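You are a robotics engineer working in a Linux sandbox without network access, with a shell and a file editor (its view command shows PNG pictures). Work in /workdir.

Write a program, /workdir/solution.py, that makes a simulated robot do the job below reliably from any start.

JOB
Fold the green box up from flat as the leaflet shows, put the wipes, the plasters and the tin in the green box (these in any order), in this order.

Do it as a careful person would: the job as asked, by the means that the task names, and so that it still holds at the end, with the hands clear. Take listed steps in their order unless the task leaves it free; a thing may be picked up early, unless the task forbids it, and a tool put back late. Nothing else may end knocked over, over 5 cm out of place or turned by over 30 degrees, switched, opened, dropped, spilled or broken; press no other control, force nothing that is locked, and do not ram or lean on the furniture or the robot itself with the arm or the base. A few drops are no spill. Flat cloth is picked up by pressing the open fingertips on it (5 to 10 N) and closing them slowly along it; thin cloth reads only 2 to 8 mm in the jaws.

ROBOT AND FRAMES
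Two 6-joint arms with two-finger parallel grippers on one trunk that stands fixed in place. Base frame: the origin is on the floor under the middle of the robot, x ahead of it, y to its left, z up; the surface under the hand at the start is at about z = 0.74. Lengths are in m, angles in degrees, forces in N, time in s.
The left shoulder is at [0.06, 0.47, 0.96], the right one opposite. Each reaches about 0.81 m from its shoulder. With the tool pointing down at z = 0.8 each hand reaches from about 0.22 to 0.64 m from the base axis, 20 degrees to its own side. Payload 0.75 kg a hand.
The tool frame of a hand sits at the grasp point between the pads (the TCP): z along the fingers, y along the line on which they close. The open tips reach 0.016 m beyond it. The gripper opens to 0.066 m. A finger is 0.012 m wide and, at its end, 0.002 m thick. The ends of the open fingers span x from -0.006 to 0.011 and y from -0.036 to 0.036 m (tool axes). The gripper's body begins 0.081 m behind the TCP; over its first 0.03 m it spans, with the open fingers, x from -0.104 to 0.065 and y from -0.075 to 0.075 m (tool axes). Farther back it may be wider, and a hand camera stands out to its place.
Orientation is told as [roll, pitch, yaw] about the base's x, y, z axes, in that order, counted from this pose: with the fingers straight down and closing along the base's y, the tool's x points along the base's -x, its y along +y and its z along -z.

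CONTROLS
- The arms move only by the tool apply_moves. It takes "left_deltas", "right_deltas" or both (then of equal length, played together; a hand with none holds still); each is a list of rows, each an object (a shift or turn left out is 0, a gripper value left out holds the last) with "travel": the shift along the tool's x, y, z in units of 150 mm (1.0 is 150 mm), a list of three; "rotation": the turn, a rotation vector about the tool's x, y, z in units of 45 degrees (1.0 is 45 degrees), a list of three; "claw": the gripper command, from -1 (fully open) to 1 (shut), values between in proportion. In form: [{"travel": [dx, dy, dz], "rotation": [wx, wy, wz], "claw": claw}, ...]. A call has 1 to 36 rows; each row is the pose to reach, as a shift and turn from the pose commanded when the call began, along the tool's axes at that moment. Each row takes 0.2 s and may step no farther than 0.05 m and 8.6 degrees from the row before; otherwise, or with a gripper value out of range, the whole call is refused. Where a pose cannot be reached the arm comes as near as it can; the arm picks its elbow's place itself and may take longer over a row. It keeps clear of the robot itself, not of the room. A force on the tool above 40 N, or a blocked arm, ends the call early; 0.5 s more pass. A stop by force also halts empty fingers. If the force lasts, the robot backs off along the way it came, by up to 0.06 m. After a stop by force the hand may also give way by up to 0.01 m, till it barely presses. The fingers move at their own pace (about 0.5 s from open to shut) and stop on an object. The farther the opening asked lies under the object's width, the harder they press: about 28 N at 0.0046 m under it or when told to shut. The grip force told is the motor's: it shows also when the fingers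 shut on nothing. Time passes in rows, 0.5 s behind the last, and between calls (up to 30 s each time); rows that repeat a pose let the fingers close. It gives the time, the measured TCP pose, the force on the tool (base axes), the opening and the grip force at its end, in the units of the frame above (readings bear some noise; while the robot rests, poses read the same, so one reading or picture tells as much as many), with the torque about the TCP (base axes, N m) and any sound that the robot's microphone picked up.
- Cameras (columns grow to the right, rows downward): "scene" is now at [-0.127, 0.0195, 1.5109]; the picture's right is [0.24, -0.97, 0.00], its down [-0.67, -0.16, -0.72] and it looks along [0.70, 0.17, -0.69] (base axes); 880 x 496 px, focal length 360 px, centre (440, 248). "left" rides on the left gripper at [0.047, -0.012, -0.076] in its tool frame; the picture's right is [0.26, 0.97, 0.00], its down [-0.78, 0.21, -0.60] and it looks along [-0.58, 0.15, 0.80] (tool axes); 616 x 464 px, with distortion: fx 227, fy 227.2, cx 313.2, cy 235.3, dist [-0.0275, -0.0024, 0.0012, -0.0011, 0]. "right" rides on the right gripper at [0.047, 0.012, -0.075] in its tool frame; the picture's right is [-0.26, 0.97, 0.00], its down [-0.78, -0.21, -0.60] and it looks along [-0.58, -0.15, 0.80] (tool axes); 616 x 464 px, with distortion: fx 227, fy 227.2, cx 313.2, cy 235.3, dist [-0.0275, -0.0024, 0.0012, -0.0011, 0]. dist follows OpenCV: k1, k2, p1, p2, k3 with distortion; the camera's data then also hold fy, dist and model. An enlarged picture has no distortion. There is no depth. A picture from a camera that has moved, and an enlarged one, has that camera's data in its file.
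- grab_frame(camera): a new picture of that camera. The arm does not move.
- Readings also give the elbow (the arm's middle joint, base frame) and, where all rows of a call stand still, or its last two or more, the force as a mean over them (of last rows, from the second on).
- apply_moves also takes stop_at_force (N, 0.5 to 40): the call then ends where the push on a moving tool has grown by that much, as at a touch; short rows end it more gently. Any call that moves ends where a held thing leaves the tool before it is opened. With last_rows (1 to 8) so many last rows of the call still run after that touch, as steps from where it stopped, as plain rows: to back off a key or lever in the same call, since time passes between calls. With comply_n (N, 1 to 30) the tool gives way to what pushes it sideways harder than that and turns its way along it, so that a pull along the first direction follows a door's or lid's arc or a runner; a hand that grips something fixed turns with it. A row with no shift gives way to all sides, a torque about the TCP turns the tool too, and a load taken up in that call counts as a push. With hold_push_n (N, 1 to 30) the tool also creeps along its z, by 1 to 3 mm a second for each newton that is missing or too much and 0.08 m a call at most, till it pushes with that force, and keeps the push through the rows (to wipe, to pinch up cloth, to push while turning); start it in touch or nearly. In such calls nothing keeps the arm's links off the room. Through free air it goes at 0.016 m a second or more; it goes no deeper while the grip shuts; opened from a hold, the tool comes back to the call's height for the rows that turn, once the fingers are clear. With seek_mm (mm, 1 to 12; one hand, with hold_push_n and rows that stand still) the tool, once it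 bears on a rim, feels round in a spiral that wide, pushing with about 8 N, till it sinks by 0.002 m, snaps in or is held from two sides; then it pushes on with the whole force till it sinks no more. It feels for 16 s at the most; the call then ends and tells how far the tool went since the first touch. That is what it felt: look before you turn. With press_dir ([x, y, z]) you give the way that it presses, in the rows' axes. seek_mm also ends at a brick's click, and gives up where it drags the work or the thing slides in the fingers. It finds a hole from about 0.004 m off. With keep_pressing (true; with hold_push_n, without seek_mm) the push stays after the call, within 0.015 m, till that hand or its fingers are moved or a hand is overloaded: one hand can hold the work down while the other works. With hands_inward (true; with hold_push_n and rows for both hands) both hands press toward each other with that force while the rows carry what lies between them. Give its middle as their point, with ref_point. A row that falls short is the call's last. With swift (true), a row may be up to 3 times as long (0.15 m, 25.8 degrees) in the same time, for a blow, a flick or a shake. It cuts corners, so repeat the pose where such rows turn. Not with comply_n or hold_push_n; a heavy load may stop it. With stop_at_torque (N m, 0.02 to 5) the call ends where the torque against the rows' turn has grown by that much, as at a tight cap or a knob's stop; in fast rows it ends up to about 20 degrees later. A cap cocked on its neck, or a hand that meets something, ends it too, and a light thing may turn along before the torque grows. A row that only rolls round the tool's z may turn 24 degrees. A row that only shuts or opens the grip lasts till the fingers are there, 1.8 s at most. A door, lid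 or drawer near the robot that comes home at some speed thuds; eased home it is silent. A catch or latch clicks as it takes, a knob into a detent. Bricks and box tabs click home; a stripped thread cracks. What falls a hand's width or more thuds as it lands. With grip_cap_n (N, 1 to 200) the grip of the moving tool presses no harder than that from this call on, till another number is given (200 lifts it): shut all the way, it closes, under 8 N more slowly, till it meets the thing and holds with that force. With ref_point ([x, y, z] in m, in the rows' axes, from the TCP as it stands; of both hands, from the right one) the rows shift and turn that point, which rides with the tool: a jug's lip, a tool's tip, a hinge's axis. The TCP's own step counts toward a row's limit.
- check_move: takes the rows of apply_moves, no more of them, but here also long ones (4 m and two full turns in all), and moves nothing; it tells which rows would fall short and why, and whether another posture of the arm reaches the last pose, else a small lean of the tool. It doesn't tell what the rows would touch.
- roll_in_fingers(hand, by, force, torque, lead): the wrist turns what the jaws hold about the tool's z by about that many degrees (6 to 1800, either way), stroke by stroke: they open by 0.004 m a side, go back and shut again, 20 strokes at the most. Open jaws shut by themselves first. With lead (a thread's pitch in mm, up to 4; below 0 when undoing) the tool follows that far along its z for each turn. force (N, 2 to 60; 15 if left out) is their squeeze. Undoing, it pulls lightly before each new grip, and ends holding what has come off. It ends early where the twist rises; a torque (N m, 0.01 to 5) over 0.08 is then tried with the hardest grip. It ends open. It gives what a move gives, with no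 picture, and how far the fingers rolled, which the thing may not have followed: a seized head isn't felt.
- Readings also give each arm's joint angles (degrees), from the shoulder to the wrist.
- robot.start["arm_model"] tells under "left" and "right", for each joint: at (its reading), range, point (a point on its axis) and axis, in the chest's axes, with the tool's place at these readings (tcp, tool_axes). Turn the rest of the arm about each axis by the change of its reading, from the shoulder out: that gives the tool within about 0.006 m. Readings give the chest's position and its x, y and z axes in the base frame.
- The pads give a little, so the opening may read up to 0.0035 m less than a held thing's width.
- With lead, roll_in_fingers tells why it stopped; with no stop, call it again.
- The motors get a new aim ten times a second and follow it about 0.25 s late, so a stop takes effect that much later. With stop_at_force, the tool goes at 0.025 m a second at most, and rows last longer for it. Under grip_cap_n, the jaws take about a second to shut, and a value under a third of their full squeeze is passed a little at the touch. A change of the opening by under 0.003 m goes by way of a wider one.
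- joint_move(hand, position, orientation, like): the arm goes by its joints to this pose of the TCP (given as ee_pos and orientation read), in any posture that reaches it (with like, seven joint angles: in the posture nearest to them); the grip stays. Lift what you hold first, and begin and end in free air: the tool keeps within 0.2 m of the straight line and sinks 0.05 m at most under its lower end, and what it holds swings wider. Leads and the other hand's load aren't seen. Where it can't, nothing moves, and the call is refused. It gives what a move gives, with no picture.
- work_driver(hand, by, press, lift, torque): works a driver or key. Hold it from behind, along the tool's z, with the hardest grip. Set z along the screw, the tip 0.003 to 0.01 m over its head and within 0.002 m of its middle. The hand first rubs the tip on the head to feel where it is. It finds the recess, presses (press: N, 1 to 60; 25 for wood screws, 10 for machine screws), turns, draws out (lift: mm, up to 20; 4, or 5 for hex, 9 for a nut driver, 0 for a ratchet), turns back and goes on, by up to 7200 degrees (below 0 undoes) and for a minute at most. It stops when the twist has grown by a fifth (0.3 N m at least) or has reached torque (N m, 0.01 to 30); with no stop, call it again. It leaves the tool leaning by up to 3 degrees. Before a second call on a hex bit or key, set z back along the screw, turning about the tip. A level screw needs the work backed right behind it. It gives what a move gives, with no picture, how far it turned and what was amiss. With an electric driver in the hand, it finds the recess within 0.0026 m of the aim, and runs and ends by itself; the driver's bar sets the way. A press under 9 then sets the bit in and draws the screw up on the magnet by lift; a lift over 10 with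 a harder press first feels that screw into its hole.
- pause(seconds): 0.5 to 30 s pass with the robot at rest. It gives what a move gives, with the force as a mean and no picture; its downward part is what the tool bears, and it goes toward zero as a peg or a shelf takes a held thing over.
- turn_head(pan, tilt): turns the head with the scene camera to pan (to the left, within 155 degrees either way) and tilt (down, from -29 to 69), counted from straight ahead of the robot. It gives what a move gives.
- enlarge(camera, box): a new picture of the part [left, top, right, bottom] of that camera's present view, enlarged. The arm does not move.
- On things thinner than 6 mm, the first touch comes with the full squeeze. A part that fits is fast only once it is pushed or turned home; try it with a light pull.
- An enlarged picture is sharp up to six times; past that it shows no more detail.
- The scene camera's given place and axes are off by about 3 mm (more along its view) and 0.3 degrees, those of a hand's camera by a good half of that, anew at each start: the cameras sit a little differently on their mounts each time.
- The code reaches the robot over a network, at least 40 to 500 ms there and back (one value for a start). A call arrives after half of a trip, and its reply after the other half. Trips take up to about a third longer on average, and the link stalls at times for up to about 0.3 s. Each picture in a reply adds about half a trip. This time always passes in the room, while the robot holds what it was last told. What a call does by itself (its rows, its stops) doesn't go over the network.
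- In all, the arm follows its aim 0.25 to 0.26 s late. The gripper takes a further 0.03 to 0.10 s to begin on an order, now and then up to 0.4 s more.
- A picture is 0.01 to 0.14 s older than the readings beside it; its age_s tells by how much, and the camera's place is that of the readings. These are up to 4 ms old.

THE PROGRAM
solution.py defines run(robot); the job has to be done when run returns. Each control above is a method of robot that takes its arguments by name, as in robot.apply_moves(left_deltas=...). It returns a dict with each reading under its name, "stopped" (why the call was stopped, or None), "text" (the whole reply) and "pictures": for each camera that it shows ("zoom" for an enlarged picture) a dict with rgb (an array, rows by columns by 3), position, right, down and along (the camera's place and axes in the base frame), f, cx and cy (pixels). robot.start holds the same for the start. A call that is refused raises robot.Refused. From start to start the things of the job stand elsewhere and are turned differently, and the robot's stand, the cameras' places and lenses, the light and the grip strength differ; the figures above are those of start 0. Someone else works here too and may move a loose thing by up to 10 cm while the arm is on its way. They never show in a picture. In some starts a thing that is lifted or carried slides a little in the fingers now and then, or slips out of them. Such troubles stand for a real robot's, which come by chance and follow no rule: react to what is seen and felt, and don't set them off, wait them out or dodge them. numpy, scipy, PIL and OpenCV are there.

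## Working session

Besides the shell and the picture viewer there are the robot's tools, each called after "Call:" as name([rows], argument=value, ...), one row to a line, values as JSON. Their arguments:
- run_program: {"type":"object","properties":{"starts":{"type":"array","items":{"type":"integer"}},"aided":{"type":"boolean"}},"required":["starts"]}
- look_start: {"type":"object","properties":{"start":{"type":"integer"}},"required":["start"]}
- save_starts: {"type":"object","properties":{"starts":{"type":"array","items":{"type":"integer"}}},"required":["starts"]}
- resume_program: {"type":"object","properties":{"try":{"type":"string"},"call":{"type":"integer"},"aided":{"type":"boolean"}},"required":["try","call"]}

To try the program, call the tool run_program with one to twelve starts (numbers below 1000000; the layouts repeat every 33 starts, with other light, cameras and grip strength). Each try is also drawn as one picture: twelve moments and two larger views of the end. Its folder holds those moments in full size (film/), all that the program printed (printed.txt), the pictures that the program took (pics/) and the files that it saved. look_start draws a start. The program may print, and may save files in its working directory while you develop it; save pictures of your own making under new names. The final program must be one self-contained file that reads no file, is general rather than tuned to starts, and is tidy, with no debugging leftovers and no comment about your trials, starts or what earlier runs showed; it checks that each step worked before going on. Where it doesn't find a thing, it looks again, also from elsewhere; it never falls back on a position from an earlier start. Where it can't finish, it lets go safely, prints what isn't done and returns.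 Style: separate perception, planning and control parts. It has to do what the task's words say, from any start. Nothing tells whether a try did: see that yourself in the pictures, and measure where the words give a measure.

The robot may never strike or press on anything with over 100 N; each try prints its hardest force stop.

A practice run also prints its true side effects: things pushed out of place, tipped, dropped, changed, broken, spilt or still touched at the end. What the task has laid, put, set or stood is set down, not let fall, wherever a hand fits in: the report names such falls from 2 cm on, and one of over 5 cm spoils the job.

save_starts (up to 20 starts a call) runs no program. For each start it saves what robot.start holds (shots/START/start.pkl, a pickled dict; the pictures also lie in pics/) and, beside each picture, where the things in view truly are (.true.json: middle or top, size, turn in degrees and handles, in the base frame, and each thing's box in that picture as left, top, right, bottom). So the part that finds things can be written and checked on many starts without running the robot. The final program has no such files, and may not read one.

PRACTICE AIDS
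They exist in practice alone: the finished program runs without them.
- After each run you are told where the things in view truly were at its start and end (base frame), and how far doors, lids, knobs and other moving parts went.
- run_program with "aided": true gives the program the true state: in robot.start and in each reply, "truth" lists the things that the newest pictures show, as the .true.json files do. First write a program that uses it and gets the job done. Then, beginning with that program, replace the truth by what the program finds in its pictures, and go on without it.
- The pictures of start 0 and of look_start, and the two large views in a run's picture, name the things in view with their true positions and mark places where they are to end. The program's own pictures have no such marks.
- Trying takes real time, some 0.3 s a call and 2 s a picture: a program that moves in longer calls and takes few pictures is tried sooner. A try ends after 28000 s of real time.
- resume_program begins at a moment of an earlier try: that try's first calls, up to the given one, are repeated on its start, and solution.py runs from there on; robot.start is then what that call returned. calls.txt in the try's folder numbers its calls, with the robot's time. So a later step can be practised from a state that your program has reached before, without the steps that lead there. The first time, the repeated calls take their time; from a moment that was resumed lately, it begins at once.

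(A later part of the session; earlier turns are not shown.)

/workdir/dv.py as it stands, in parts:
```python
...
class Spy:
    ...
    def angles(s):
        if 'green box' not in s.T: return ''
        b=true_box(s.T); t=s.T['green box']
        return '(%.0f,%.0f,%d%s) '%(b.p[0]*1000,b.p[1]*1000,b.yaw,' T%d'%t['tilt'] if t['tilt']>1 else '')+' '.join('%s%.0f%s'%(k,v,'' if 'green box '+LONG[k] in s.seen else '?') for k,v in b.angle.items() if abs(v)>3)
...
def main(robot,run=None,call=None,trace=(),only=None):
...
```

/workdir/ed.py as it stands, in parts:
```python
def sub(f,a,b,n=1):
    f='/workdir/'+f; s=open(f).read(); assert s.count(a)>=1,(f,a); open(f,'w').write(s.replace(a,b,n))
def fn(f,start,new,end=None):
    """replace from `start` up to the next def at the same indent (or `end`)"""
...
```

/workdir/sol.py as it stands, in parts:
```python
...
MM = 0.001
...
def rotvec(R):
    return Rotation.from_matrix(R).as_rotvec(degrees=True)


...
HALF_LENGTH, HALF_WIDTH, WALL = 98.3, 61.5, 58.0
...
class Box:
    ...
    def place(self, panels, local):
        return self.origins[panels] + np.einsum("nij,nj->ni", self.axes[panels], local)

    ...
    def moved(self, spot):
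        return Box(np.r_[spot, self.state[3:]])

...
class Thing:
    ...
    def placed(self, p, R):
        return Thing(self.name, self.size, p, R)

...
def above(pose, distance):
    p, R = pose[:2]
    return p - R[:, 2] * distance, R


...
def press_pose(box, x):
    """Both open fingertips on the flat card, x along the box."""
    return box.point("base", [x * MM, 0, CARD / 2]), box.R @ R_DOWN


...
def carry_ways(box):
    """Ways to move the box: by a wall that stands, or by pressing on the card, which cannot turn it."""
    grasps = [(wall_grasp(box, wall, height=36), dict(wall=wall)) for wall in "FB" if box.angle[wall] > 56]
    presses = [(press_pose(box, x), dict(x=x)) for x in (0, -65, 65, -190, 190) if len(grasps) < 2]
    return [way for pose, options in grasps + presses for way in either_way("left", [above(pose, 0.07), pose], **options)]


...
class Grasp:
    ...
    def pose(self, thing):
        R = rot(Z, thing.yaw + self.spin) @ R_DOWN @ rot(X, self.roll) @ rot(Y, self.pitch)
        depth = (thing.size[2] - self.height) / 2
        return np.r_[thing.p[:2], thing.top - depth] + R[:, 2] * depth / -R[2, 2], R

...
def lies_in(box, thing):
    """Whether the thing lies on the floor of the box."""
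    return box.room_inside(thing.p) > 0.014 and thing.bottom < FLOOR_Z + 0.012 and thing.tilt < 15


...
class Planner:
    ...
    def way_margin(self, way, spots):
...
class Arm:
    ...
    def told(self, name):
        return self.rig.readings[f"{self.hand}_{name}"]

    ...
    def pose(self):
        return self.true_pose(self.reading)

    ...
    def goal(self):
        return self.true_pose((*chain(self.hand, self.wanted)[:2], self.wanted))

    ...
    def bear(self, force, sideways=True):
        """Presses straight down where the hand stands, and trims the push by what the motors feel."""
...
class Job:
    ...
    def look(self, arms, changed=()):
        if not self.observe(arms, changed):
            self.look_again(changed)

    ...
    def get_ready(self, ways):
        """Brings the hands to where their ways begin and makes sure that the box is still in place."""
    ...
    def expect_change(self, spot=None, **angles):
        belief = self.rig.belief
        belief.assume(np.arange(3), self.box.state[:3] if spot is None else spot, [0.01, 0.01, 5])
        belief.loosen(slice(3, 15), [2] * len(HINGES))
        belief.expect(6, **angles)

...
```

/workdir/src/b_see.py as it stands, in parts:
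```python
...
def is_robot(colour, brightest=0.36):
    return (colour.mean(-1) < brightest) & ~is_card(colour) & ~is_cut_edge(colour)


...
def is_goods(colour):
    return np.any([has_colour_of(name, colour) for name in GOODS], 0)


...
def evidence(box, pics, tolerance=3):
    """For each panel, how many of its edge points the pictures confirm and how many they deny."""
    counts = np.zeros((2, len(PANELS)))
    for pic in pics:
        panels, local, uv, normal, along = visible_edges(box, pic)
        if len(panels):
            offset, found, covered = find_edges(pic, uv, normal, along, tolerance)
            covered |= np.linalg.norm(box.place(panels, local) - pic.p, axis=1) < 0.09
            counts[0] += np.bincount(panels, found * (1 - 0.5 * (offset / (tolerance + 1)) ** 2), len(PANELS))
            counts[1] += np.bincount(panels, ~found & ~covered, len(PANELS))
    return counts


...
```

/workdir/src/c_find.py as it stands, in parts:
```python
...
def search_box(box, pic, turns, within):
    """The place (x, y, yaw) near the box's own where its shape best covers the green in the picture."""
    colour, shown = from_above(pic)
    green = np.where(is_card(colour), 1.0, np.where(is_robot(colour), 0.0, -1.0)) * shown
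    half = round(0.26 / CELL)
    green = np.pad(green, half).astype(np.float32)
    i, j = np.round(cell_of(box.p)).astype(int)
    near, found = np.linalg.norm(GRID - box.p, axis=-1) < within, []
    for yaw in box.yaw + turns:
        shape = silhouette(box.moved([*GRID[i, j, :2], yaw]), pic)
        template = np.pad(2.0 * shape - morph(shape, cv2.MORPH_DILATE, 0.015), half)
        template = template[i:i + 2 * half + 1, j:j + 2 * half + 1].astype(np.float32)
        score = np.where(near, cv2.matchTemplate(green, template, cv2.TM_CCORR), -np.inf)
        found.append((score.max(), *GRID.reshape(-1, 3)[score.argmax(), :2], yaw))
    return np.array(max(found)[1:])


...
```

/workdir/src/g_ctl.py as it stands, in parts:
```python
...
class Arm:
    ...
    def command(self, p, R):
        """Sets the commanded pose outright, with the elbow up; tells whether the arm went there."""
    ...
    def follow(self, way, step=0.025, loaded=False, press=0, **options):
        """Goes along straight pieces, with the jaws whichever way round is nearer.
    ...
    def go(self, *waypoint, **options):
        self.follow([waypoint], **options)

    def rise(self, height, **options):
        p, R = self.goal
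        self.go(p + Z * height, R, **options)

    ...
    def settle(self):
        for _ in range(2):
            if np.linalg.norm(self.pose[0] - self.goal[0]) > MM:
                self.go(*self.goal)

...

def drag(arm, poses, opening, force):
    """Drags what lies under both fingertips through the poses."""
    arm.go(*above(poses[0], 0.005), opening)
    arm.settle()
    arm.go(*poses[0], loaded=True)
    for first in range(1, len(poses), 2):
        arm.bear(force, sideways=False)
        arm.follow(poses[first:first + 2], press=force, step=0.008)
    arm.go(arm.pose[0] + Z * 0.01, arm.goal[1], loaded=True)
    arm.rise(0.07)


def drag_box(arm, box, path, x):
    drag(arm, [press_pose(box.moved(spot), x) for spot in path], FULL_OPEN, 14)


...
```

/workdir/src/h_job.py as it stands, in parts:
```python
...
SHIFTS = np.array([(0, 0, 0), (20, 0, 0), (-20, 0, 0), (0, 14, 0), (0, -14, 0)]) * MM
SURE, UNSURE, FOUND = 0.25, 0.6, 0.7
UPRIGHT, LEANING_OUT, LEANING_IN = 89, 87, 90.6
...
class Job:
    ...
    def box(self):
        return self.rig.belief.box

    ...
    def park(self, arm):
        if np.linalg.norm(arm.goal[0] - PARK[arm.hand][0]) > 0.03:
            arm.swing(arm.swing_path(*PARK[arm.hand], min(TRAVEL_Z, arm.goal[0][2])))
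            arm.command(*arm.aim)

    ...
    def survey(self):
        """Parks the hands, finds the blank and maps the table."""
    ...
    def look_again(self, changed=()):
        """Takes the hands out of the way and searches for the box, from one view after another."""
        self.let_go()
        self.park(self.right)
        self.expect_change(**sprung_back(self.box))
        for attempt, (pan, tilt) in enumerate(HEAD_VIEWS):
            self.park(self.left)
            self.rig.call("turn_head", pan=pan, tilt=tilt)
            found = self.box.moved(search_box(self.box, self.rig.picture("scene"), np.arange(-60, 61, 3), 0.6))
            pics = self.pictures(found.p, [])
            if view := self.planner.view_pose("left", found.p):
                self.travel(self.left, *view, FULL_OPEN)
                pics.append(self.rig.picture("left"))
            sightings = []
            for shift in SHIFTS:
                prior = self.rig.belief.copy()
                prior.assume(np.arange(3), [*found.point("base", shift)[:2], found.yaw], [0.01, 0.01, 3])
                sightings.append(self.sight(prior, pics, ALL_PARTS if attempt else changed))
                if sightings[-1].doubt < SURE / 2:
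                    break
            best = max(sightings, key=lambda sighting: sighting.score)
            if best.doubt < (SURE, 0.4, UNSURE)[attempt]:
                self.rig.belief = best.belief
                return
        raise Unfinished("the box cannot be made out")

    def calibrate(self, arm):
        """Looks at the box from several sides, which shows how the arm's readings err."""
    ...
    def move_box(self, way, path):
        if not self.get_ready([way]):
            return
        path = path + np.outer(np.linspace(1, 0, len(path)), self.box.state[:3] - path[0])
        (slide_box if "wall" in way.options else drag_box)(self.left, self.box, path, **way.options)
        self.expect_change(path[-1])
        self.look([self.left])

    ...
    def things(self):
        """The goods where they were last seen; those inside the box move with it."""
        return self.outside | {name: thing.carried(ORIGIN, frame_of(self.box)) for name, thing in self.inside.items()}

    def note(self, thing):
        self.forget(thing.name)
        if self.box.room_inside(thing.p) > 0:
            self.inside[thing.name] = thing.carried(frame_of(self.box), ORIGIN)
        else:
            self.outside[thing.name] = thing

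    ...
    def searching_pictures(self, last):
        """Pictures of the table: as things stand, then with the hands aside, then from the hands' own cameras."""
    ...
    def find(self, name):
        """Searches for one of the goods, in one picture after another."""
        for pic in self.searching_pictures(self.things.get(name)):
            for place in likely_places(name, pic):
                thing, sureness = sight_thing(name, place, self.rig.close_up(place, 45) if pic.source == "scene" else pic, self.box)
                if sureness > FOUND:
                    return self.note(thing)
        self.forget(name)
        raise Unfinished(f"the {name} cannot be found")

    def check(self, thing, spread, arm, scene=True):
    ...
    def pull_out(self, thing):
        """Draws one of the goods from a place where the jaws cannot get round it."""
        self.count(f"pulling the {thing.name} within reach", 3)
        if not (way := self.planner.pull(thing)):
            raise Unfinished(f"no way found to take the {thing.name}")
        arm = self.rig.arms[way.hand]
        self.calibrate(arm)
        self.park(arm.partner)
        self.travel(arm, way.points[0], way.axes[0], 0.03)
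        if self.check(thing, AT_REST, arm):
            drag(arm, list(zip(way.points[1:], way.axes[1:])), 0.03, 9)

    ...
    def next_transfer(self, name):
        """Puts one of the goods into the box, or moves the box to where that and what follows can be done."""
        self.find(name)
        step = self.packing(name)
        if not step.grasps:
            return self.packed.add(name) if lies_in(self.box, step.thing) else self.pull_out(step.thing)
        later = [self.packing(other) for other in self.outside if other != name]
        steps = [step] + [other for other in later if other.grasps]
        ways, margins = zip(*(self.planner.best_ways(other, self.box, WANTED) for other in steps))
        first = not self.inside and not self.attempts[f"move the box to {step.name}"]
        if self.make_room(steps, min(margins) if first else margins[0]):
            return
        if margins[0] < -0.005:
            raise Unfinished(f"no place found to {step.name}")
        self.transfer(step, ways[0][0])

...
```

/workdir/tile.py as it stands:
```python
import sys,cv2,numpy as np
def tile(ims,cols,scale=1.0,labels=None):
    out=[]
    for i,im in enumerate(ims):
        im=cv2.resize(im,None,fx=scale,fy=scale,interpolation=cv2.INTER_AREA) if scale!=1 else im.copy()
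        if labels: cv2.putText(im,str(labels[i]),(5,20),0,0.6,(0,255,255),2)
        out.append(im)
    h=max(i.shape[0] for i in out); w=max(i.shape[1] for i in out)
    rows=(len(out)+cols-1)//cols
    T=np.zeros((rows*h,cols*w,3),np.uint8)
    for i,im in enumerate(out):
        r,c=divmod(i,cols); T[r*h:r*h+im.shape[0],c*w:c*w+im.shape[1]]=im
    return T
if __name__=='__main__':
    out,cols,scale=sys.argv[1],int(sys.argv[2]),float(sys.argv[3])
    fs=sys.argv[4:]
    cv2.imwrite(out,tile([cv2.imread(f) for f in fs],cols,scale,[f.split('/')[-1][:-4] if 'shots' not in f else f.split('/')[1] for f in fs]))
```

View /workdir/v/a.png

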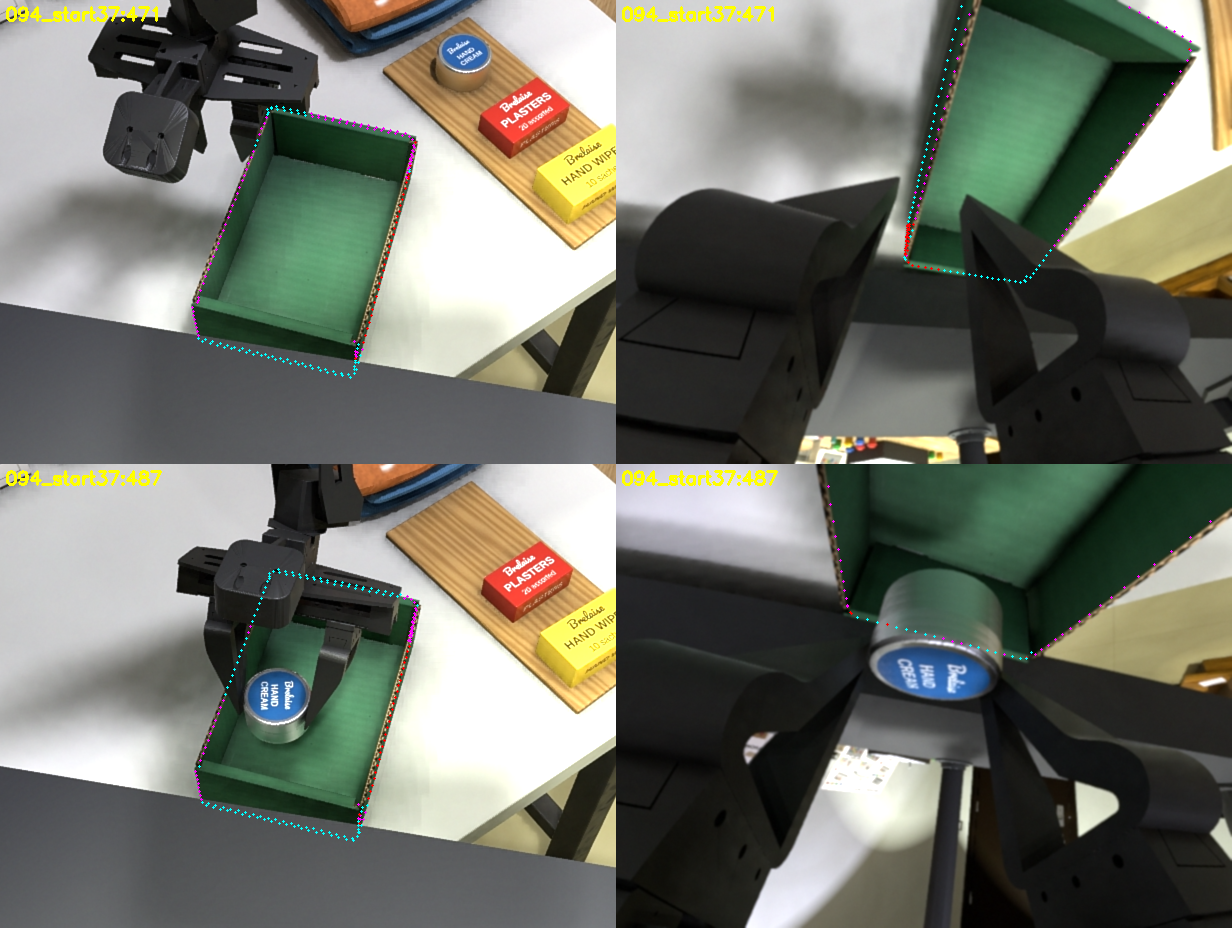

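```bash
cd /workdir; python3 lk.py all 094_start37 > v/l0.txt; cat > e1.py <<'E'
from ed import *
sub('src/b_see.py','''            covered |= np.linalg.norm(box.place(panels, local) - pic.p, axis=1) < 0.09
''','''            ray = box.place(panels, local) - pic.p
            distance = np.linalg.norm(ray, axis=1)
            edge_on = np.abs((ray * box.axes[panels, :, 2]).sum(1)) * WALL * MM * pic.f[0] < 9 * distance ** 2
            covered |= edge_on | (distance < 0.09)
''')
sub('src/c_find.py','np.where(is_robot(colour), 0.0, -1.0))','np.where(is_robot(colour) | is_goods(colour), 0.0, -1.0))')
sub('src/h_job.py','''np.arange(-60, 61, 3), 0.6))
            pics''','''np.arange(-60, 61, 3), 0.16 + 0.1 * attempt))
            pics''')
fn('src/g_ctl.py','def drag(','''def drag(arm, poses, opening, force):
    """Drags what lies under both fingertips through the poses; the robot itself keeps up the push."""
    poses = [above(pose, 0.005) for pose in poses]
    arm.go(*poses[0], opening)
    arm.settle()
    arm.follow(poses[:1] * 6 + poses[1:], loaded=True, step=0.008, hold_push_n=force)
    arm.rise(0.07, loaded=True)
    arm.command(*arm.aim)
''')
sub('src/g_ctl.py','FULL_OPEN, 14)','FULL_OPEN, 10)')
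sub('src/h_job.py','0.03, 9)','0.03, 6)')
sub('src/h_job.py','SURE, UNSURE, FOUND = 0.25, 0.6, 0.7','SURE, UNSURE, FOUND, STILL_THERE = 0.25, 0.6, 0.7, 0.5')
sub('src/h_job.py','''        for pic in self.searching_pictures(self.things.get(name)):
''','''        last = self.things.get(name)
        for pic in self.searching_pictures(last):
''')
sub('src/h_job.py','''                if sureness > FOUND:
                    return self.note(thing)
''','''                if sureness > FOUND:
                    return self.note(thing)
                if last and sureness > STILL_THERE and np.linalg.norm(thing.p - last.p) < 0.012:
                    return self.note(last.placed(np.r_[thing.p[:2], last.p[2]], last.R))
''')
sub('src/h_job.py','''        if not step.grasps:
            return self.packed.add(name) if lies_in(self.box, step.thing) else self.pull_out(step.thing)
''','''        if lies_in(self.box, step.thing) and not (self.outside and step.grasps):
            return self.packed.add(name)
        if not step.grasps:
            return self.pull_out(step.thing)
''')
E
python3 e1.py; python3 build.py; python3 lk.py all 094_start37 > v/l1.txt; cat v/l0.txt v/l1.txt; grep -n "def one_fold" -A8 xp.py; cat > solution.py <<'E'
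import sys; sys.path.insert(0,'/workdir')
import dv,xp,sol
def first(job):
    job.survey()
    if job.box.p[1]<0:
        for n in sol.GOODS: job.find(n)
        job.rig.robot.trace=True
        job.calibrate(job.right); job.rig.robot.trace=True
        job.pull_out(job.things['wipes']); job.rig.robot.trace=False; job.park(job.right); job.find('wipes'); print('INT',job.rig.robot.T['wipes']['centre'])
    job.calibrate(job.left)
    for k in range(3):
        b=job.box; d=[(0.06,0.05),(-0.05,0.03),(0.03,-0.06)][k]; way=sol.carry_ways(b.moved([0,0,0]))[0]
        path=sol.np.linspace(b.state[:3],b.state[:3]+[*d,0],6); job.move_box(way,path)
def run(robot): dv.main(robot,only=first,trace=('move',))
E
```

```text
094_start37 5:0.09 8:0.06 11:0.09 14:0.06 17:0.05 20:0.06 32:0.04 36:0.04 51:0.05 55:0.05 71:0.05 75:0.04 89:0.05 93:0.05 106:0.06 110:0.06 121:0.05 125:0.05 138:0.05 142:0.05 157:0.05 161:0.05 175:0.07 179:0.08 191:0.04 195:0.05 204:0.04 207:0.10 218:0.05 221:0.13 230:0.15 233:0.06 243:0.04 246:0.17 257:0.03[Li+3] 260:0.15 270:0.19[Li+3 Ri+3] 273:0.08 284:0.11 288:0.08 298:0.04 301:0.07 312:0.11 316:0.05[Li+3] 324:0.06[Li+3 Ri+3] 329:0.06[Li+3 Ri+3] 332:0.09[Ri+3] 335:0.07[Ri+3] 338:0.04[Ri+3] 343:0.05[Ri+4] 364:0.10[B+13 Ro+4 Ri-8] 390:0.05[RF-11 RB-9 Ri-5] 395:0.05 404:0.08 409:0.07 419:0.09 446:0.06[LF-10 LB-10 Li-7] 451:0.06 463:0.16 471:0.50 487:0.51 498:0.71 505:0.26 512:0.18 528:0.29 536:0.23 556:0.27 568:0.65 573:4.69 578:3.54[F+21 B+11] 585:3.23[F+20 B+19] 588:0.10 636:0.28 647:0.12 651:0.10
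094_start37 5:0.09 8:0.06 11:0.09 14:0.06 17:0.05 20:0.06 32:0.04 36:0.04 51:0.05 55:0.05 71:0.05 75:0.04 89:0.05 93:0.05 106:0.06 110:0.06 121:0.05 125:0.05 138:0.05 142:0.05 157:0.05 161:0.05 175:0.05 179:0.06 191:0.04 195:0.04 204:0.04 207:0.07 218:0.04 221:0.08 230:0.10 233:0.06 243:0.04 246:0.09 257:0.03[Li+3] 260:0.10 270:0.10[Li+3 Ri+3] 273:0.08 284:0.09 288:0.05 298:0.04 301:0.07 312:0.11 316:0.05[Li+3] 324:0.05[Li+3 Ri+3] 329:0.05[Li+3 Ri+3] 332:0.06[Ri+3] 335:0.07[Ri+3] 338:0.04[Ri+3] 343:0.05[Ri+4] 364:0.09[B+13 Ro+4 Ri-8] 390:0.05[RF-11 RB-9 Ri-5] 395:0.04 404:0.08 409:0.07 419:0.09 446:0.05[LF-10 LB-10 Li-7] 451:0.06 463:0.11 471:0.23 487:0.19 498:0.52 505:0.10 512:0.14 528:0.24 536:0.19 556:0.23 568:0.47 573:3.41 578:3.07 585:2.02[F+21 B-43] 588:0.08 636:0.25 647:0.11 651:0.08
135:def one_fold(j):
136-    try: j.next_fold(folds_to_do(j.box,j.latched))
137-    except Interrupted as e: print('INT',e)
138-def endstate(spy,end=None):
139-    b=true_box(spy.T); out=[]
140-    for e in 'LR':
141-        if b.angle[e+'t']+b.angle[e+'i']>20 and (end is None or e in end):
142-            x,z=Section(b,e).measure(b.point(e+'i',X*SIGN[e]*0.222))
143-            out.append('%s o%.1f t%.1f i%.1f tab(%.1f,%.1f) e%.0f/%.0f'%(e,b.angle[e+'o'],b.angle[e+'t'],b.angle[e+'i'],x,z,b.angle[e+'F'],b.angle[e+'B']))
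```

Call:
run_program(starts=[43,35], aided=true)

```text
start 43: the program ran to its end; ended at 66 s after 56 calls; force stops 0; side effects: none; picture: runs/095_start43/film.png
truly, at the start (base frame, m): green box middle [0.378, -0.051, 0.741], turned -125.0 degrees; wipes middle [0.214, -0.338, 0.762], turned -89.0 degrees; green box inside top [0.381, -0.053, 0.743], turned -125.0 degrees; plasters middle [0.294, -0.331, 0.759], turned -86.0 degrees; tin middle [0.374, -0.325, 0.761], turned -85.0 degrees; green box front wall middle [0.304, 0.002, 0.741], turned to 0.0 degrees (shut 90.0, open 0.0); green box right front ear middle [0.235, -0.099, 0.741], turned to 0.0 degrees (shut 90.0, open 0.0); green box right outer wall middle [0.304, -0.155, 0.741], turned to 0.0 degrees (shut 90.0, open 0.0); green box right wall top middle [0.286, -0.181, 0.741], turned to 0.0 degrees (shut 90.0, open 0.0); green box left front ear middle [0.376, 0.101, 0.741], turned to 0.0 degrees (shut 90.0, open 0.0); small bamboo board middle [0.299, -0.331, 0.743], turned -85.0 degrees; green box right inner wall middle [0.267, -0.207, 0.741], turned to 0.0 degrees (shut 90.0, open 0.0); green box back wall middle [0.452, -0.103, 0.741], turned to 0.0 degrees (shut 90.0, open 0.0); orange t-shirt middle [0.537, -0.331, 0.792], its own corners (two of the hem, then the upper outer ends) [[0.646, -0.306, 0.795], [0.644, -0.381, 0.79], [0.566, -0.399, 0.791], [0.567, -0.267, 0.793]], the middle of its top edge [0.648, -0.328, 0.791], 28% lying open; green box left outer wall middle [0.452, 0.053, 0.741], turned to 0.0 degrees (shut 90.0, open 0.0); green box right back ear middle [0.38, -0.202, 0.741], turned to 0.0 degrees (shut 90.0, open 0.0)
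truly, at the end (base frame, m): green box middle [0.378, -0.051, 0.741], turned -125.0 degrees; wipes middle [0.244, -0.322, 0.762], turned -89.0 degrees; green box inside top [0.381, -0.053, 0.743], turned -125.0 degrees; plasters middle [0.294, -0.331, 0.759], turned -86.0 degrees; tin middle [0.374, -0.325, 0.761], turned -85.0 degrees; green box front wall middle [0.304, 0.002, 0.741], turned to 0.0 degrees (shut 90.0, open 0.0); green box right front ear middle [0.235, -0.099, 0.741], turned to 0.0 degrees (shut 90.0, open 0.0); green box left front ear middle [0.376, 0.101, 0.741], turned to 0.0 degrees (shut 90.0, open 0.0); green box right outer wall middle [0.304, -0.155, 0.741], turned to 0.0 degrees (shut 90.0, open 0.0); green box left outer wall middle [0.452, 0.053, 0.741], turned to 0.0 degrees (shut 90.0, open 0.0); green box back wall middle [0.452, -0.103, 0.741], turned to 0.0 degrees (shut 90.0, open 0.0); green box right wall top middle [0.286, -0.181, 0.741], turned to 0.0 degrees (shut 90.0, open 0.0); green box left wall top middle [0.471, 0.08, 0.741], turned to 0.0 degrees (shut 90.0, open 0.0); green box right back ear middle [0.38, -0.202, 0.741], turned to 0.0 degrees (shut 90.0, open 0.0); green box right inner wall middle [0.267, -0.207, 0.741], turned to 0.0 degrees (shut 90.0, open 0.0); green box left back ear middle [0.522, -0.003, 0.741], turned to 0.0 degrees (shut 90.0, open 0.0)
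truly, parts that move: green box front wall turns from 90 (shut) to 0 (open) degrees: 0 at the start, 0 to 0 on the way, 0 at the end; green box right front ear turns from 90 (shut) to 0 (open) degrees: 0 at the start, 0 to 0 on the way, 0 at the end; green box right outer wall turns from 90 (shut) to 0 (open) degrees: 0 at the start, 0 to 0 on the way, 0 at the end; green box right wall top turns from 90 (shut) to 0 (open) degrees: 0 at the start, 0 to 0 on the way, 0 at the end; green box left front ear turns from 90 (shut) to 0 (open) degrees: 0 at the start, 0 to 0 on the way, 0 at the end; green box right inner wall turns from 90 (shut) to 0 (open) degrees: 0 at the start, 0 to 0 on the way, 0 at the end; green box back wall turns from 90 (shut) to 0 (open) degrees: 0 at the start, 0 to 0 on the way, 0 at the end; green box left outer wall turns from 90 (shut) to 0 (open) degrees: 0 at the start, 0 to 0 on the way, 0 at the end
INT [0.244, -0.322, 0.762]
Traceback (most recent call last):
END 56 t66 (378,-51,-125)

start 35: the program ran to its end; ended at 31 s after 24 calls; force stops 1, the hardest at 40 N; side effects: gift is still touched; picture: runs/095_start35/film.png
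truly, at the start (base frame, m): green box middle [0.281, 0.187, 0.741], turned -63.0 degrees; wipes middle [0.522, -0.015, 0.762], turned 139.0 degrees; green box inside top [0.284, 0.188, 0.743], turned -63.0 degrees; plasters middle [0.474, -0.079, 0.759], turned 143.0 degrees; tin middle [0.426, -0.143, 0.761], turned 143.0 degrees; green box right front ear middle [0.257, 0.037, 0.741], turned to 0.0 degrees (shut 90.0, open 0.0); green box right inner wall middle [0.368, 0.016, 0.741], turned to 0.0 degrees (shut 90.0, open 0.0); green box right wall top middle [0.353, 0.044, 0.741], turned to 0.0 degrees (shut 90.0, open 0.0); green box right outer wall middle [0.339, 0.073, 0.741], turned to 0.0 degrees (shut 90.0, open 0.0); small bamboo board middle [0.471, -0.083, 0.743], turned 143.0 degrees; green box back wall middle [0.362, 0.228, 0.741], turned to 0.0 degrees (shut 90.0, open 0.0); green box left outer wall middle [0.223, 0.3, 0.741], turned to 0.0 degrees (shut 90.0, open 0.0); green box front wall middle [0.2, 0.145, 0.741], turned to 0.0 degrees (shut 90.0, open 0.0); green box left back ear middle [0.305, 0.336, 0.741], turned to 0.0 degrees (shut 90.0, open 0.0); green box left wall top middle [0.208, 0.329, 0.741], turned to 0.0 degrees (shut 90.0, open 0.0); green box left front ear middle [0.146, 0.255, 0.741], turned to 0.0 degrees (shut 90.0, open 0.0)
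truly, at the end (base frame, m): green box middle [0.289, 0.188, 0.741], turned -63.0 degrees; wipes middle [0.522, -0.015, 0.762], turned 139.0 degrees; green box inside top [0.292, 0.19, 0.743], turned -63.0 degrees; plasters middle [0.474, -0.079, 0.759], turned 143.0 degrees; tin middle [0.426, -0.143, 0.761], turned 143.0 degrees; green box back wall middle [0.37, 0.229, 0.742], turned to 0.0 degrees (shut 90.0, open 0.0); green box front wall middle [0.208, 0.148, 0.742], turned to 0.0 degrees (shut 90.0, open 0.0); green box right outer wall middle [0.346, 0.074, 0.742], turned to 0.5 degrees (shut 90.0, open 0.0); green box right back ear middle [0.423, 0.119, 0.742], turned to 0.0 degrees (shut 90.0, open 0.0); green box left outer wall middle [0.231, 0.302, 0.742], turned to 0.0 degrees (shut 90.0, open 0.0); green box left back ear middle [0.313, 0.338, 0.742], turned to 0.0 degrees (shut 90.0, open 0.0); green box right wall top middle [0.361, 0.046, 0.742], turned to -0.0 degrees (shut 90.0, open 0.0); green box right front ear middle [0.264, 0.039, 0.742], turned to 0.0 degrees (shut 90.0, open 0.0); green box left wall top middle [0.217, 0.331, 0.742], turned to -0.0 degrees (shut 90.0, open 0.0); green box right inner wall middle [0.375, 0.017, 0.742], turned to -0.0 degrees (shut 90.0, open 0.0); green box left inner wall middle [0.203, 0.36, 0.742], turned to -0.0 degrees (shut 90.0, open 0.0)
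truly, parts that move: green box right front ear turns from 90 (shut) to 0 (open) degrees: 0 at the start, 0 to 0 on the way, 0 at the end; green box right inner wall turns from 90 (shut) to 0 (open) degrees: 0 at the start, 0 to 0 on the way, -0 at the end; green box right wall top turns from 90 (shut) to 0 (open) degrees: 0 at the start, 0 to 0 on the way, -0 at the end; green box right outer wall turns from 90 (shut) to 0 (open) degrees: 0 at the start, 0 to 0.5 on the way, 0.5 at the end; green box back wall turns from 90 (shut) to 0 (open) degrees: 0 at the start, 0 to 0 on the way, 0 at the end; green box left outer wall turns from 90 (shut) to 0 (open) degrees: 0 at the start, 0 to 0 on the way, 0 at the end; green box front wall turns from 90 (shut) to 0 (open) degrees: 0 at the start, 0 to 0 on the way, 0 at the end; green box left back ear turns from 90 (shut) to 0 (open) degrees: 0 at the start, 0 to 0 on the way, 0 at the end
Traceback (most recent call last):
END 24 t31 (289,188,-63)
```

```bash
cd /workdir; for s in 43 35; do echo == $s; grep -v "^   see\|^   find\|^$" runs/095_start$s/log.txt | cut -c1-260; done
```

```text
== 43
   8 s  calibrating the right arm
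 . 19 r w65.9 g0 F-2,-2,-0 (378,-51,-125) 
 . 22 r w65.9 g0 F-4,-2,0
 . 25 r w65.9 g0 F1,4,-1
 . 28 r w65.9 g0 F2,3,-1
  calib right [ 0.5 -0.  -0.1 -2.3 -1.3 -2.  -4.9  2.4 -0.7  0.1  0.   0.2]
  25 s  pulling the wipes within reach
 . 31 r w30.2 g0 F1,2,-1
   rest 32 wipes r 0.81 [-0.3  0.1 -2.1] y+0
 . 33 r w30.2 g0 F1,0,0
 . 34 r w30.2 g0 F0,-1,2
 . 35 r w30.2 g0 F-1,-1,0
 . 36 r w29.7 g0 F-4,-3,8
 . 37 r w29.7 g0 F1,-0,-2
INT [0.244, -0.322, 0.762]
  47 s  calibrating the left arm
  calib left [-0.2 -0.   0.1  1.4 -0.7  0.7  0.3  3.  -0.1  0.1 -0.2  0.1]
56 t66 move {'x': 0} -> [438.  -1.  55.] | (378,-51,-125) 
Traceback (most recent call last):
  File "/workdir/dv.py", line 106, in main
    try: only(job) if only else job.run()
         ~~~~^^^^^
  File "solution.py", line 13, in first
    path=sol.np.linspace(b.state[:3],b.state[:3]+[*d,0],6); job.move_box(way,path)
                                                            ~~~~~~~~~~~~^^^^^^^^^^
  File "/workdir/dv.py", line 59, in g
    r=f(*a,**k)
  File "/workdir/sol.py", line 1976, in move_box
    if not self.get_ready([way]):
           ~~~~~~~~~~~~~~^^^^^^^
  File "/workdir/sol.py", line 1964, in get_ready
    self.travel(arm, *way.start(before))
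    ~~~~~~~~~~~^^^^^^^^^^^^^^^^^^^^^^^^^
  File "/workdir/sol.py", line 1826, in travel
    path = arm.swing_path(high, R, floor)
  File "/workdir/sol.py", line 1405, in swing_path
    last, path = self.joints(p, R), []
                 ~~~~~~~~~~~^^^^^^
  File "/workdir/sol.py", line 1352, in joints
    raise OutOfReach("out of reach")
sol.OutOfReach: out of reach
END 56 t66 (378,-51,-125) 
== 35
   5 s  calibrating the left arm
  calib left [-0.2  0.1 -0.1  1.   1.5 -0.6  0.4  2.4  2.   0.   0.   0.1]
17 t21 move {'x': 0} -> [337. 237. -63.] | (281,187,-63) 
 . 18 l w66.2 g0 F-2,2,1 (281,187,-63) 
 . 21 l w66.2 g0 F0,-1,0
 . 22 l w66.2 g0 F0,0,-0
 . 23 l w66.2 g0 F1,0,-1
  !! stop 24 stopped in row 14 (left hand): the force on the tool passed its limit at 40 N (the readings are from after the
 . 24 l w65.8 g0 F-1,1,8 (289,188,-63)
Traceback (most recent call last):
  File "/workdir/dv.py", line 106, in main
    try: only(job) if only else job.run()
         ~~~~^^^^^
  File "solution.py", line 13, in first
    path=sol.np.linspace(b.state[:3],b.state[:3]+[*d,0],6); job.move_box(way,path)
                                                            ~~~~~~~~~~~~^^^^^^^^^^
  File "/workdir/dv.py", line 59, in g
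    r=f(*a,**k)
  File "/workdir/sol.py", line 1979, in move_box
    (slide_box if "wall" in way.options else drag_box)(self.left, self.box, path, **way.options)
    ~~~~~~~~~~~~~~~~~~~~~~~~~~~~~~~~~~~~~~~~~~~~~~~~~~^^^^^^^^^^^^^^^^^^^^^^^^^^^^^^^^^^^^^^^^^^
  File "/workdir/sol.py", line 1656, in drag_box
    drag(arm, [press_pose(box.moved(spot), x) for spot in path], FULL_OPEN, 10)
    ~~~~^^^^^^^^^^^^^^^^^^^^^^^^^^^^^^^^^^^^^^^^^^^^^^^^^^^^^^^^^^^^^^^^^^^^^^^
  File "/workdir/sol.py", line 1650, in drag
    arm.follow(poses[:1] * 6 + poses[1:], loaded=True, step=0.008, hold_push_n=force)
    ~~~~~~~~~~^^^^^^^^^^^^^^^^^^^^^^^^^^^^^^^^^^^^^^^^^^^^^^^^^^^^^^^^^^^^^^^^^^^^^^^
  File "/workdir/sol.py", line 1391, in follow
    self.play(rows, loaded or press > 0, press, options)
    ~~~~~~~~~^^^^^^^^^^^^^^^^^^^^^^^^^^^^^^^^^^^^^^^^^^^
  File "/workdir/sol.py", line 1454, in play
    aims = aims and self.send(aims[:36], options) + aims[36:]
                    ~~~~~~~~~^^^^^^^^^^^^^^^^^^^^
  File "/workdir/sol.py", line 1480, in send
    raise Interrupted(reply["stopped"])
sol.Interrupted: stopped in row 14 (left hand): the force on the tool passed its limit at 40 N (the readings are from after the stop); the commanded pose is now the measured one
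END 24 t31 (289,188,-63) 
```

```bash
cd /workdir; cat > solution.py <<'E'
import sys; sys.path.insert(0,'/workdir')
import dv,xp,sol
from sol import *
def first(job):
    job.survey(); job.calibrate(job.left); arm=job.left; spy=job.rig.robot
    def show(tag): print(tag,'lag',np.round((arm.pose[0]-arm.goal[0])*1000,1),'rot',np.round(rotvec(arm.pose[1]@arm.goal[1].T),1),'F',arm.told('wrist_force'),'w%.1f'%(arm.width*1000),spy.angles()[:16])
    for mode,sgn,op in (('ff',1,.066),('ff',-1,.066),('hp',1,.066),('hp',-1,.066),('hp',1,0.01),('hp',-1,0.01)):
        b=job.box; way=max(carry_ways(b.moved([0,0,0]))[:2],key=lambda w:job.planner.way_margin(w,b.state[None,:3])[0]); job.get_ready([way]); b=job.box
        path=np.linspace(b.state[:3],b.state[:3]+sgn*np.array([0.045,0.035,0]),7); poses=[press_pose(b.moved(s),0) for s in path]
        print('--',mode,sgn,op,arm.wanted.round())
        try:
            arm.go(*above(poses[0],0.005),op); arm.settle()
            if mode=='ff':
                arm.go(*poses[0],loaded=True); show('touch'); arm.bear(10,sideways=False); show('bear')
                for p in poses[1:]: arm.go(*p,press=10,step=0.01); show('go')
            else:
                arm.follow([above(poses[0],.005)]*3,loaded=True,hold_push_n=7); show('touch')
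                for k in (1,3,5): arm.follow([above(p,.005) for p in poses[k:k+2]],loaded=True,hold_push_n=7,step=0.003); show('go'); print({k:v for k,v in job.rig.readings.items() if not k.startswith(('left','right','chest','head','truth','text','pictures'))})
        except Interrupted as e: print('INT',e); show('stop')
        arm.rise(0.07,loaded=True); arm.command(*arm.aim); job.expect_change(path[3]); job.look([arm])
def run(robot): dv.main(robot,only=first)
E
```

```text
(no output)
```

Call:
run_program(starts=[35], aided=true)

```text
start 35: the program ran to its end; ended at 117 s after 108 calls; force stops 0; side effects: none; picture: runs/096_start35/film.png
truly, at the start (base frame, m): green box middle [0.281, 0.187, 0.741], turned -63.0 degrees; wipes middle [0.522, -0.015, 0.762], turned 139.0 degrees; green box inside top [0.284, 0.188, 0.743], turned -63.0 degrees; plasters middle [0.474, -0.079, 0.759], turned 143.0 degrees; tin middle [0.426, -0.143, 0.761], turned 143.0 degrees; green box right front ear middle [0.257, 0.037, 0.741], turned to 0.0 degrees (shut 90.0, open 0.0); green box right inner wall middle [0.368, 0.016, 0.741], turned to 0.0 degrees (shut 90.0, open 0.0); green box right wall top middle [0.353, 0.044, 0.741], turned to 0.0 degrees (shut 90.0, open 0.0); green box right outer wall middle [0.339, 0.073, 0.741], turned to 0.0 degrees (shut 90.0, open 0.0); small bamboo board middle [0.471, -0.083, 0.743], turned 143.0 degrees; green box back wall middle [0.362, 0.228, 0.741], turned to 0.0 degrees (shut 90.0, open 0.0); green box left outer wall middle [0.223, 0.3, 0.741], turned to 0.0 degrees (shut 90.0, open 0.0); green box front wall middle [0.2, 0.145, 0.741], turned to 0.0 degrees (shut 90.0, open 0.0);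 green box left back ear middle [0.305, 0.336, 0.741], turned to 0.0 degrees (shut 90.0, open 0.0); green box left wall top middle [0.208, 0.329, 0.741], turned to 0.0 degrees (shut 90.0, open 0.0); green box left front ear middle [0.146, 0.255, 0.741], turned to 0.0 degrees (shut 90.0, open 0.0)
truly, at the end (base frame, m): green box middle [0.296, 0.173, 0.741], turned -64.0 degrees; wipes middle [0.522, -0.015, 0.762], turned 139.0 degrees; green box inside top [0.299, 0.174, 0.743], turned -64.0 degrees; plasters middle [0.474, -0.079, 0.759], turned 143.0 degrees; tin middle [0.426, -0.143, 0.761], turned 143.0 degrees; green box front wall middle [0.214, 0.133, 0.742], turned to 0.2 degrees (shut 90.0, open 0.0); green box back wall middle [0.377, 0.213, 0.742], turned to 0.2 degrees (shut 90.0, open 0.0); green box right outer wall middle [0.352, 0.058, 0.742], turned to 0.0 degrees (shut 90.0, open 0.0); green box right front ear middle [0.269, 0.024, 0.742], turned to 0.1 degrees (shut 90.0, open 0.0); green box left outer wall middle [0.24, 0.287, 0.742], turned to 0.0 degrees (shut 90.0, open 0.0); green box right wall top middle [0.366, 0.029, 0.742], turned to 0.0 degrees (shut 90.0, open 0.0); green box right back ear middle [0.43, 0.102, 0.742], turned to 0.0 degrees (shut 90.0, open 0.0); green box left wall top middle [0.225, 0.316, 0.742], turned to 0.0 degrees (shut 90.0, open 0.0); green box left back ear middle [0.322, 0.322, 0.742], turned to 0.1 degrees (shut 90.0, open 0.0); green box right inner wall middle [0.38, 0.001, 0.742], turned to 0.0 degrees (shut 90.0, open 0.0); green box left inner wall middle [0.211, 0.345, 0.742], turned to -0.0 degrees (shut 90.0, open 0.0)
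truly, parts that move: green box right front ear turns from 90 (shut) to 0 (open) degrees: 0 at the start, 0 to 0.1 on the way, 0.1 at the end; green box right inner wall turns from 90 (shut) to 0 (open) degrees: 0 at the start, 0 to 0 on the way, 0 at the end; green box right wall top turns from 90 (shut) to 0 (open) degrees: 0 at the start, 0 to 0 on the way, 0 at the end; green box right outer wall turns from 90 (shut) to 0 (open) degrees: 0 at the start, 0 to 0.3 on the way, 0 at the end; green box back wall turns from 90 (shut) to 0 (open) degrees: 0 at the start, 0 to 0.3 on the way, 0.2 at the end; green box left outer wall turns from 90 (shut) to 0 (open) degrees: 0 at the start, 0 to 0.2 on the way, 0 at the end; green box front wall turns from 90 (shut) to 0 (open) degrees: 0 at the start, 0 to 0.2 on the way, 0.2 at the end; green box left back ear turns from 90 (shut) to 0 (open) degrees: 0 at the start, 0 to 0.2 on the way, 0.1 at the end
END 108 t116 (296,173,-64)
```

```bash
cd /workdir; grep -v "^   see\|^   find\|^$" runs/096_start35/log.txt | cut -c1-200
```

```text
   5 s  calibrating the left arm
  calib left [-0.2  0.1 -0.1  1.   1.5 -0.6  0.4  2.4  1.9  0.   0.   0.1]
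-- ff 1 0.066 [ 53.  11. 114.  -1.  53.  -9.]
touch lag [ 0.6 -0.3  1.5] rot [-0.2 -0.1 -0. ] F [-1.2, 2.8, 2.9] w66.2 (281,187,-63) 
bear lag [ 0.8 -0.6  1.3] rot [-0.3 -0.2  0.1] F [-0.2, 0.6, 13.3] w66.1 (281,186,-63) 
go lag [-6.1 -6.   1.5] rot [-0.3 -0.1 -0. ] F [-4.3, -2.3, 15.0] w65.5 (281,186,-63) 
go lag [-11.6  -9.8   1.3] rot [-0.4 -0.1 -1.1] F [-7.5, -2.7, 17.6] w64.8 (283,188,-63) 
go lag [-11.8 -10.1   1.5] rot [-0.4 -0.  -1.9] F [-7.9, -2.8, 16.9] w64.8 (290,193,-64) 
go lag [-11.5  -9.8   1.3] rot [-0.5 -0.  -2. ] F [-6.0, -4.6, 16.3] w64.8 (298,198,-64) 
go lag [-11.4  -9.7   1.5] rot [-0.4 -0.  -2. ] F [-3.7, -3.0, 7.0] w65.1 (305,204,-64) 
go lag [-12.4 -10.1   1.4] rot [-0.   0.1 -2.1] F [-6.9, -3.9, 13.8] w65.0 (311,209,-64) 
-- ff -1 0.066 [ 47.  11. 114.  -1.  53. -16.]
touch lag [-0.8  0.8  1.4] rot [0.3 0.2 0.5] F [-3.5, 3.3, 8.3] w65.8 (315,213,-63) 
bear lag [-0.1  0.5  1.1] rot [-0.  -0.1  0.5] F [-2.9, 1.8, 18.6] w65.9 (315,213,-63) 
go lag [7.1 6.  1.2] rot [ 0.  -0.3  0.5] F [2.9, 4.9, 19.3] w65.5 (315,213,-63) 
go lag [12.   9.1  1.5] rot [ 0.1 -0.5  0.8] F [5.9, 5.0, 17.4] w65.2 (313,210,-63) 
go lag [12.   8.4  1.6] rot [ 0.  -0.5  1.2] F [6.2, 3.8, 15.5] w65.1 (306,204,-63) 
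go lag [13.2  9.6  1.3] rot [ 0.1 -0.3  1.6] F [5.5, 5.0, 17.4] w65.1 (300,199,-63) 
go lag [12.6  9.4  1.3] rot [ 0.1 -0.2  1.6] F [5.4, 6.3, 18.2] w65.1 (293,193,-64) 
go lag [12.2  8.7  1.4] rot [ 0.2 -0.2  1.6] F [5.7, 5.0, 15.5] w65.2 (285,187,-64) 
-- hp 1 0.066 [ 53.  12. 114.  -1.  53. -10.]
touch lag [-0.6  1.7 -3.8] rot [0.4 0.2 0.5] F [-5.5, 6.7, 20.6] w66.0 (283,185,-64) 
go lag [-2.6 -7.9 -3.7] rot [-0.9 -0.5  0.1] F [-6.6, 2.0, 13.1] w65.6 (286,184,-64) 
{'stopped': None, 'time': 61.9}
go lag [ -5.5 -10.6  -3.8] rot [-0.7 -0.4 -0.9] F [-5.8, -0.9, 12.0] w65.7 (295,189,-65) 
{'stopped': None, 'time': 64.2}
go lag [-0.8 -5.4 -3.7] rot [-0.5 -0.2 -0.7] F [-2.5, -0.4, 4.2] w65.6 (308,199,-65) 
{'stopped': None, 'time': 66.5}
-- hp -1 0.066 [ 49.  12. 112.  -1.  54. -15.]
touch lag [-0.2  0.9 -3.9] rot [0.1 0.1 0.4] F [-4.7, 6.4, 18.8] w65.8 (308,199,-65) 
go lag [ 9.3  3.6 -3.6] rot [-0.5 -0.5  0.9] F [2.7, 4.0, 12.3] w65.3 (306,196,-65) 
{'stopped': None, 'time': 77.9}
go lag [ 6.4  0.3 -3.3] rot [-0.6 -0.7  0.7] F [2.0, 2.4, 7.0] w65.8 (294,185,-65) 
{'stopped': None, 'time': 80.2}
go lag [11.2  1.8 -3.6] rot [-0.5 -0.8  0.8] F [2.1, 5.3, 10.4] w65.2 (286,177,-64) 
{'stopped': None, 'time': 82.4}
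-- hp 1 0.01 [ 54.  13. 112.  -1.  54. -10.]
touch lag [-0.9  0.7 -4.1] rot [0.2 0.1 0.1] F [-3.8, 5.3, 19.3] w9.9 (285,176,-64) 
go lag [-5.6 -7.4 -3.7] rot [-0.8  0.  -0.6] F [-5.7, 0.9, 10.0] w9.3 (290,177,-64) 
{'stopped': None, 'time': 93.1}
go lag [ -5.9 -12.8  -3.7] rot [-1.  -0.4 -1.1] F [-6.3, -0.2, 12.7] w9.7 (302,181,-65) 
{'stopped': None, 'time': 95.4}
go lag [-1.5 -5.3 -3.6] rot [-0.2  0.  -0.5] F [-2.2, 0.5, 4.6] w9.7 (312,191,-64) 
{'stopped': None, 'time': 97.7}
-- hp -1 0.01 [ 49.  14. 110.  -1.  54. -15.]
touch lag [ 0.6 -0.6 -3.9] rot [-0.1 -0.1  0.2] F [-3.7, 4.3, 15.5] w9.7 (313,192,-64) 
go lag [ 9.   3.  -3.9] rot [-0.4 -0.6  0.7] F [1.6, 5.8, 12.8] w9.5 (313,190,-64) 
{'stopped': None, 'time': 109.1}
go lag [11.9  3.3 -3.8] rot [-0.7 -0.7  0.9] F [2.5, 4.1, 12.0] w9.9 (308,184,-64) 
{'stopped': None, 'time': 111.4}
go lag [11.9  1.6 -4.3] rot [-0.7 -0.8  1. ] F [2.1, 5.1, 10.3] w9.9 (297,173,-64) 
{'stopped': None, 'time': 113.7}
END 108 t116 (296,173,-64) 
```

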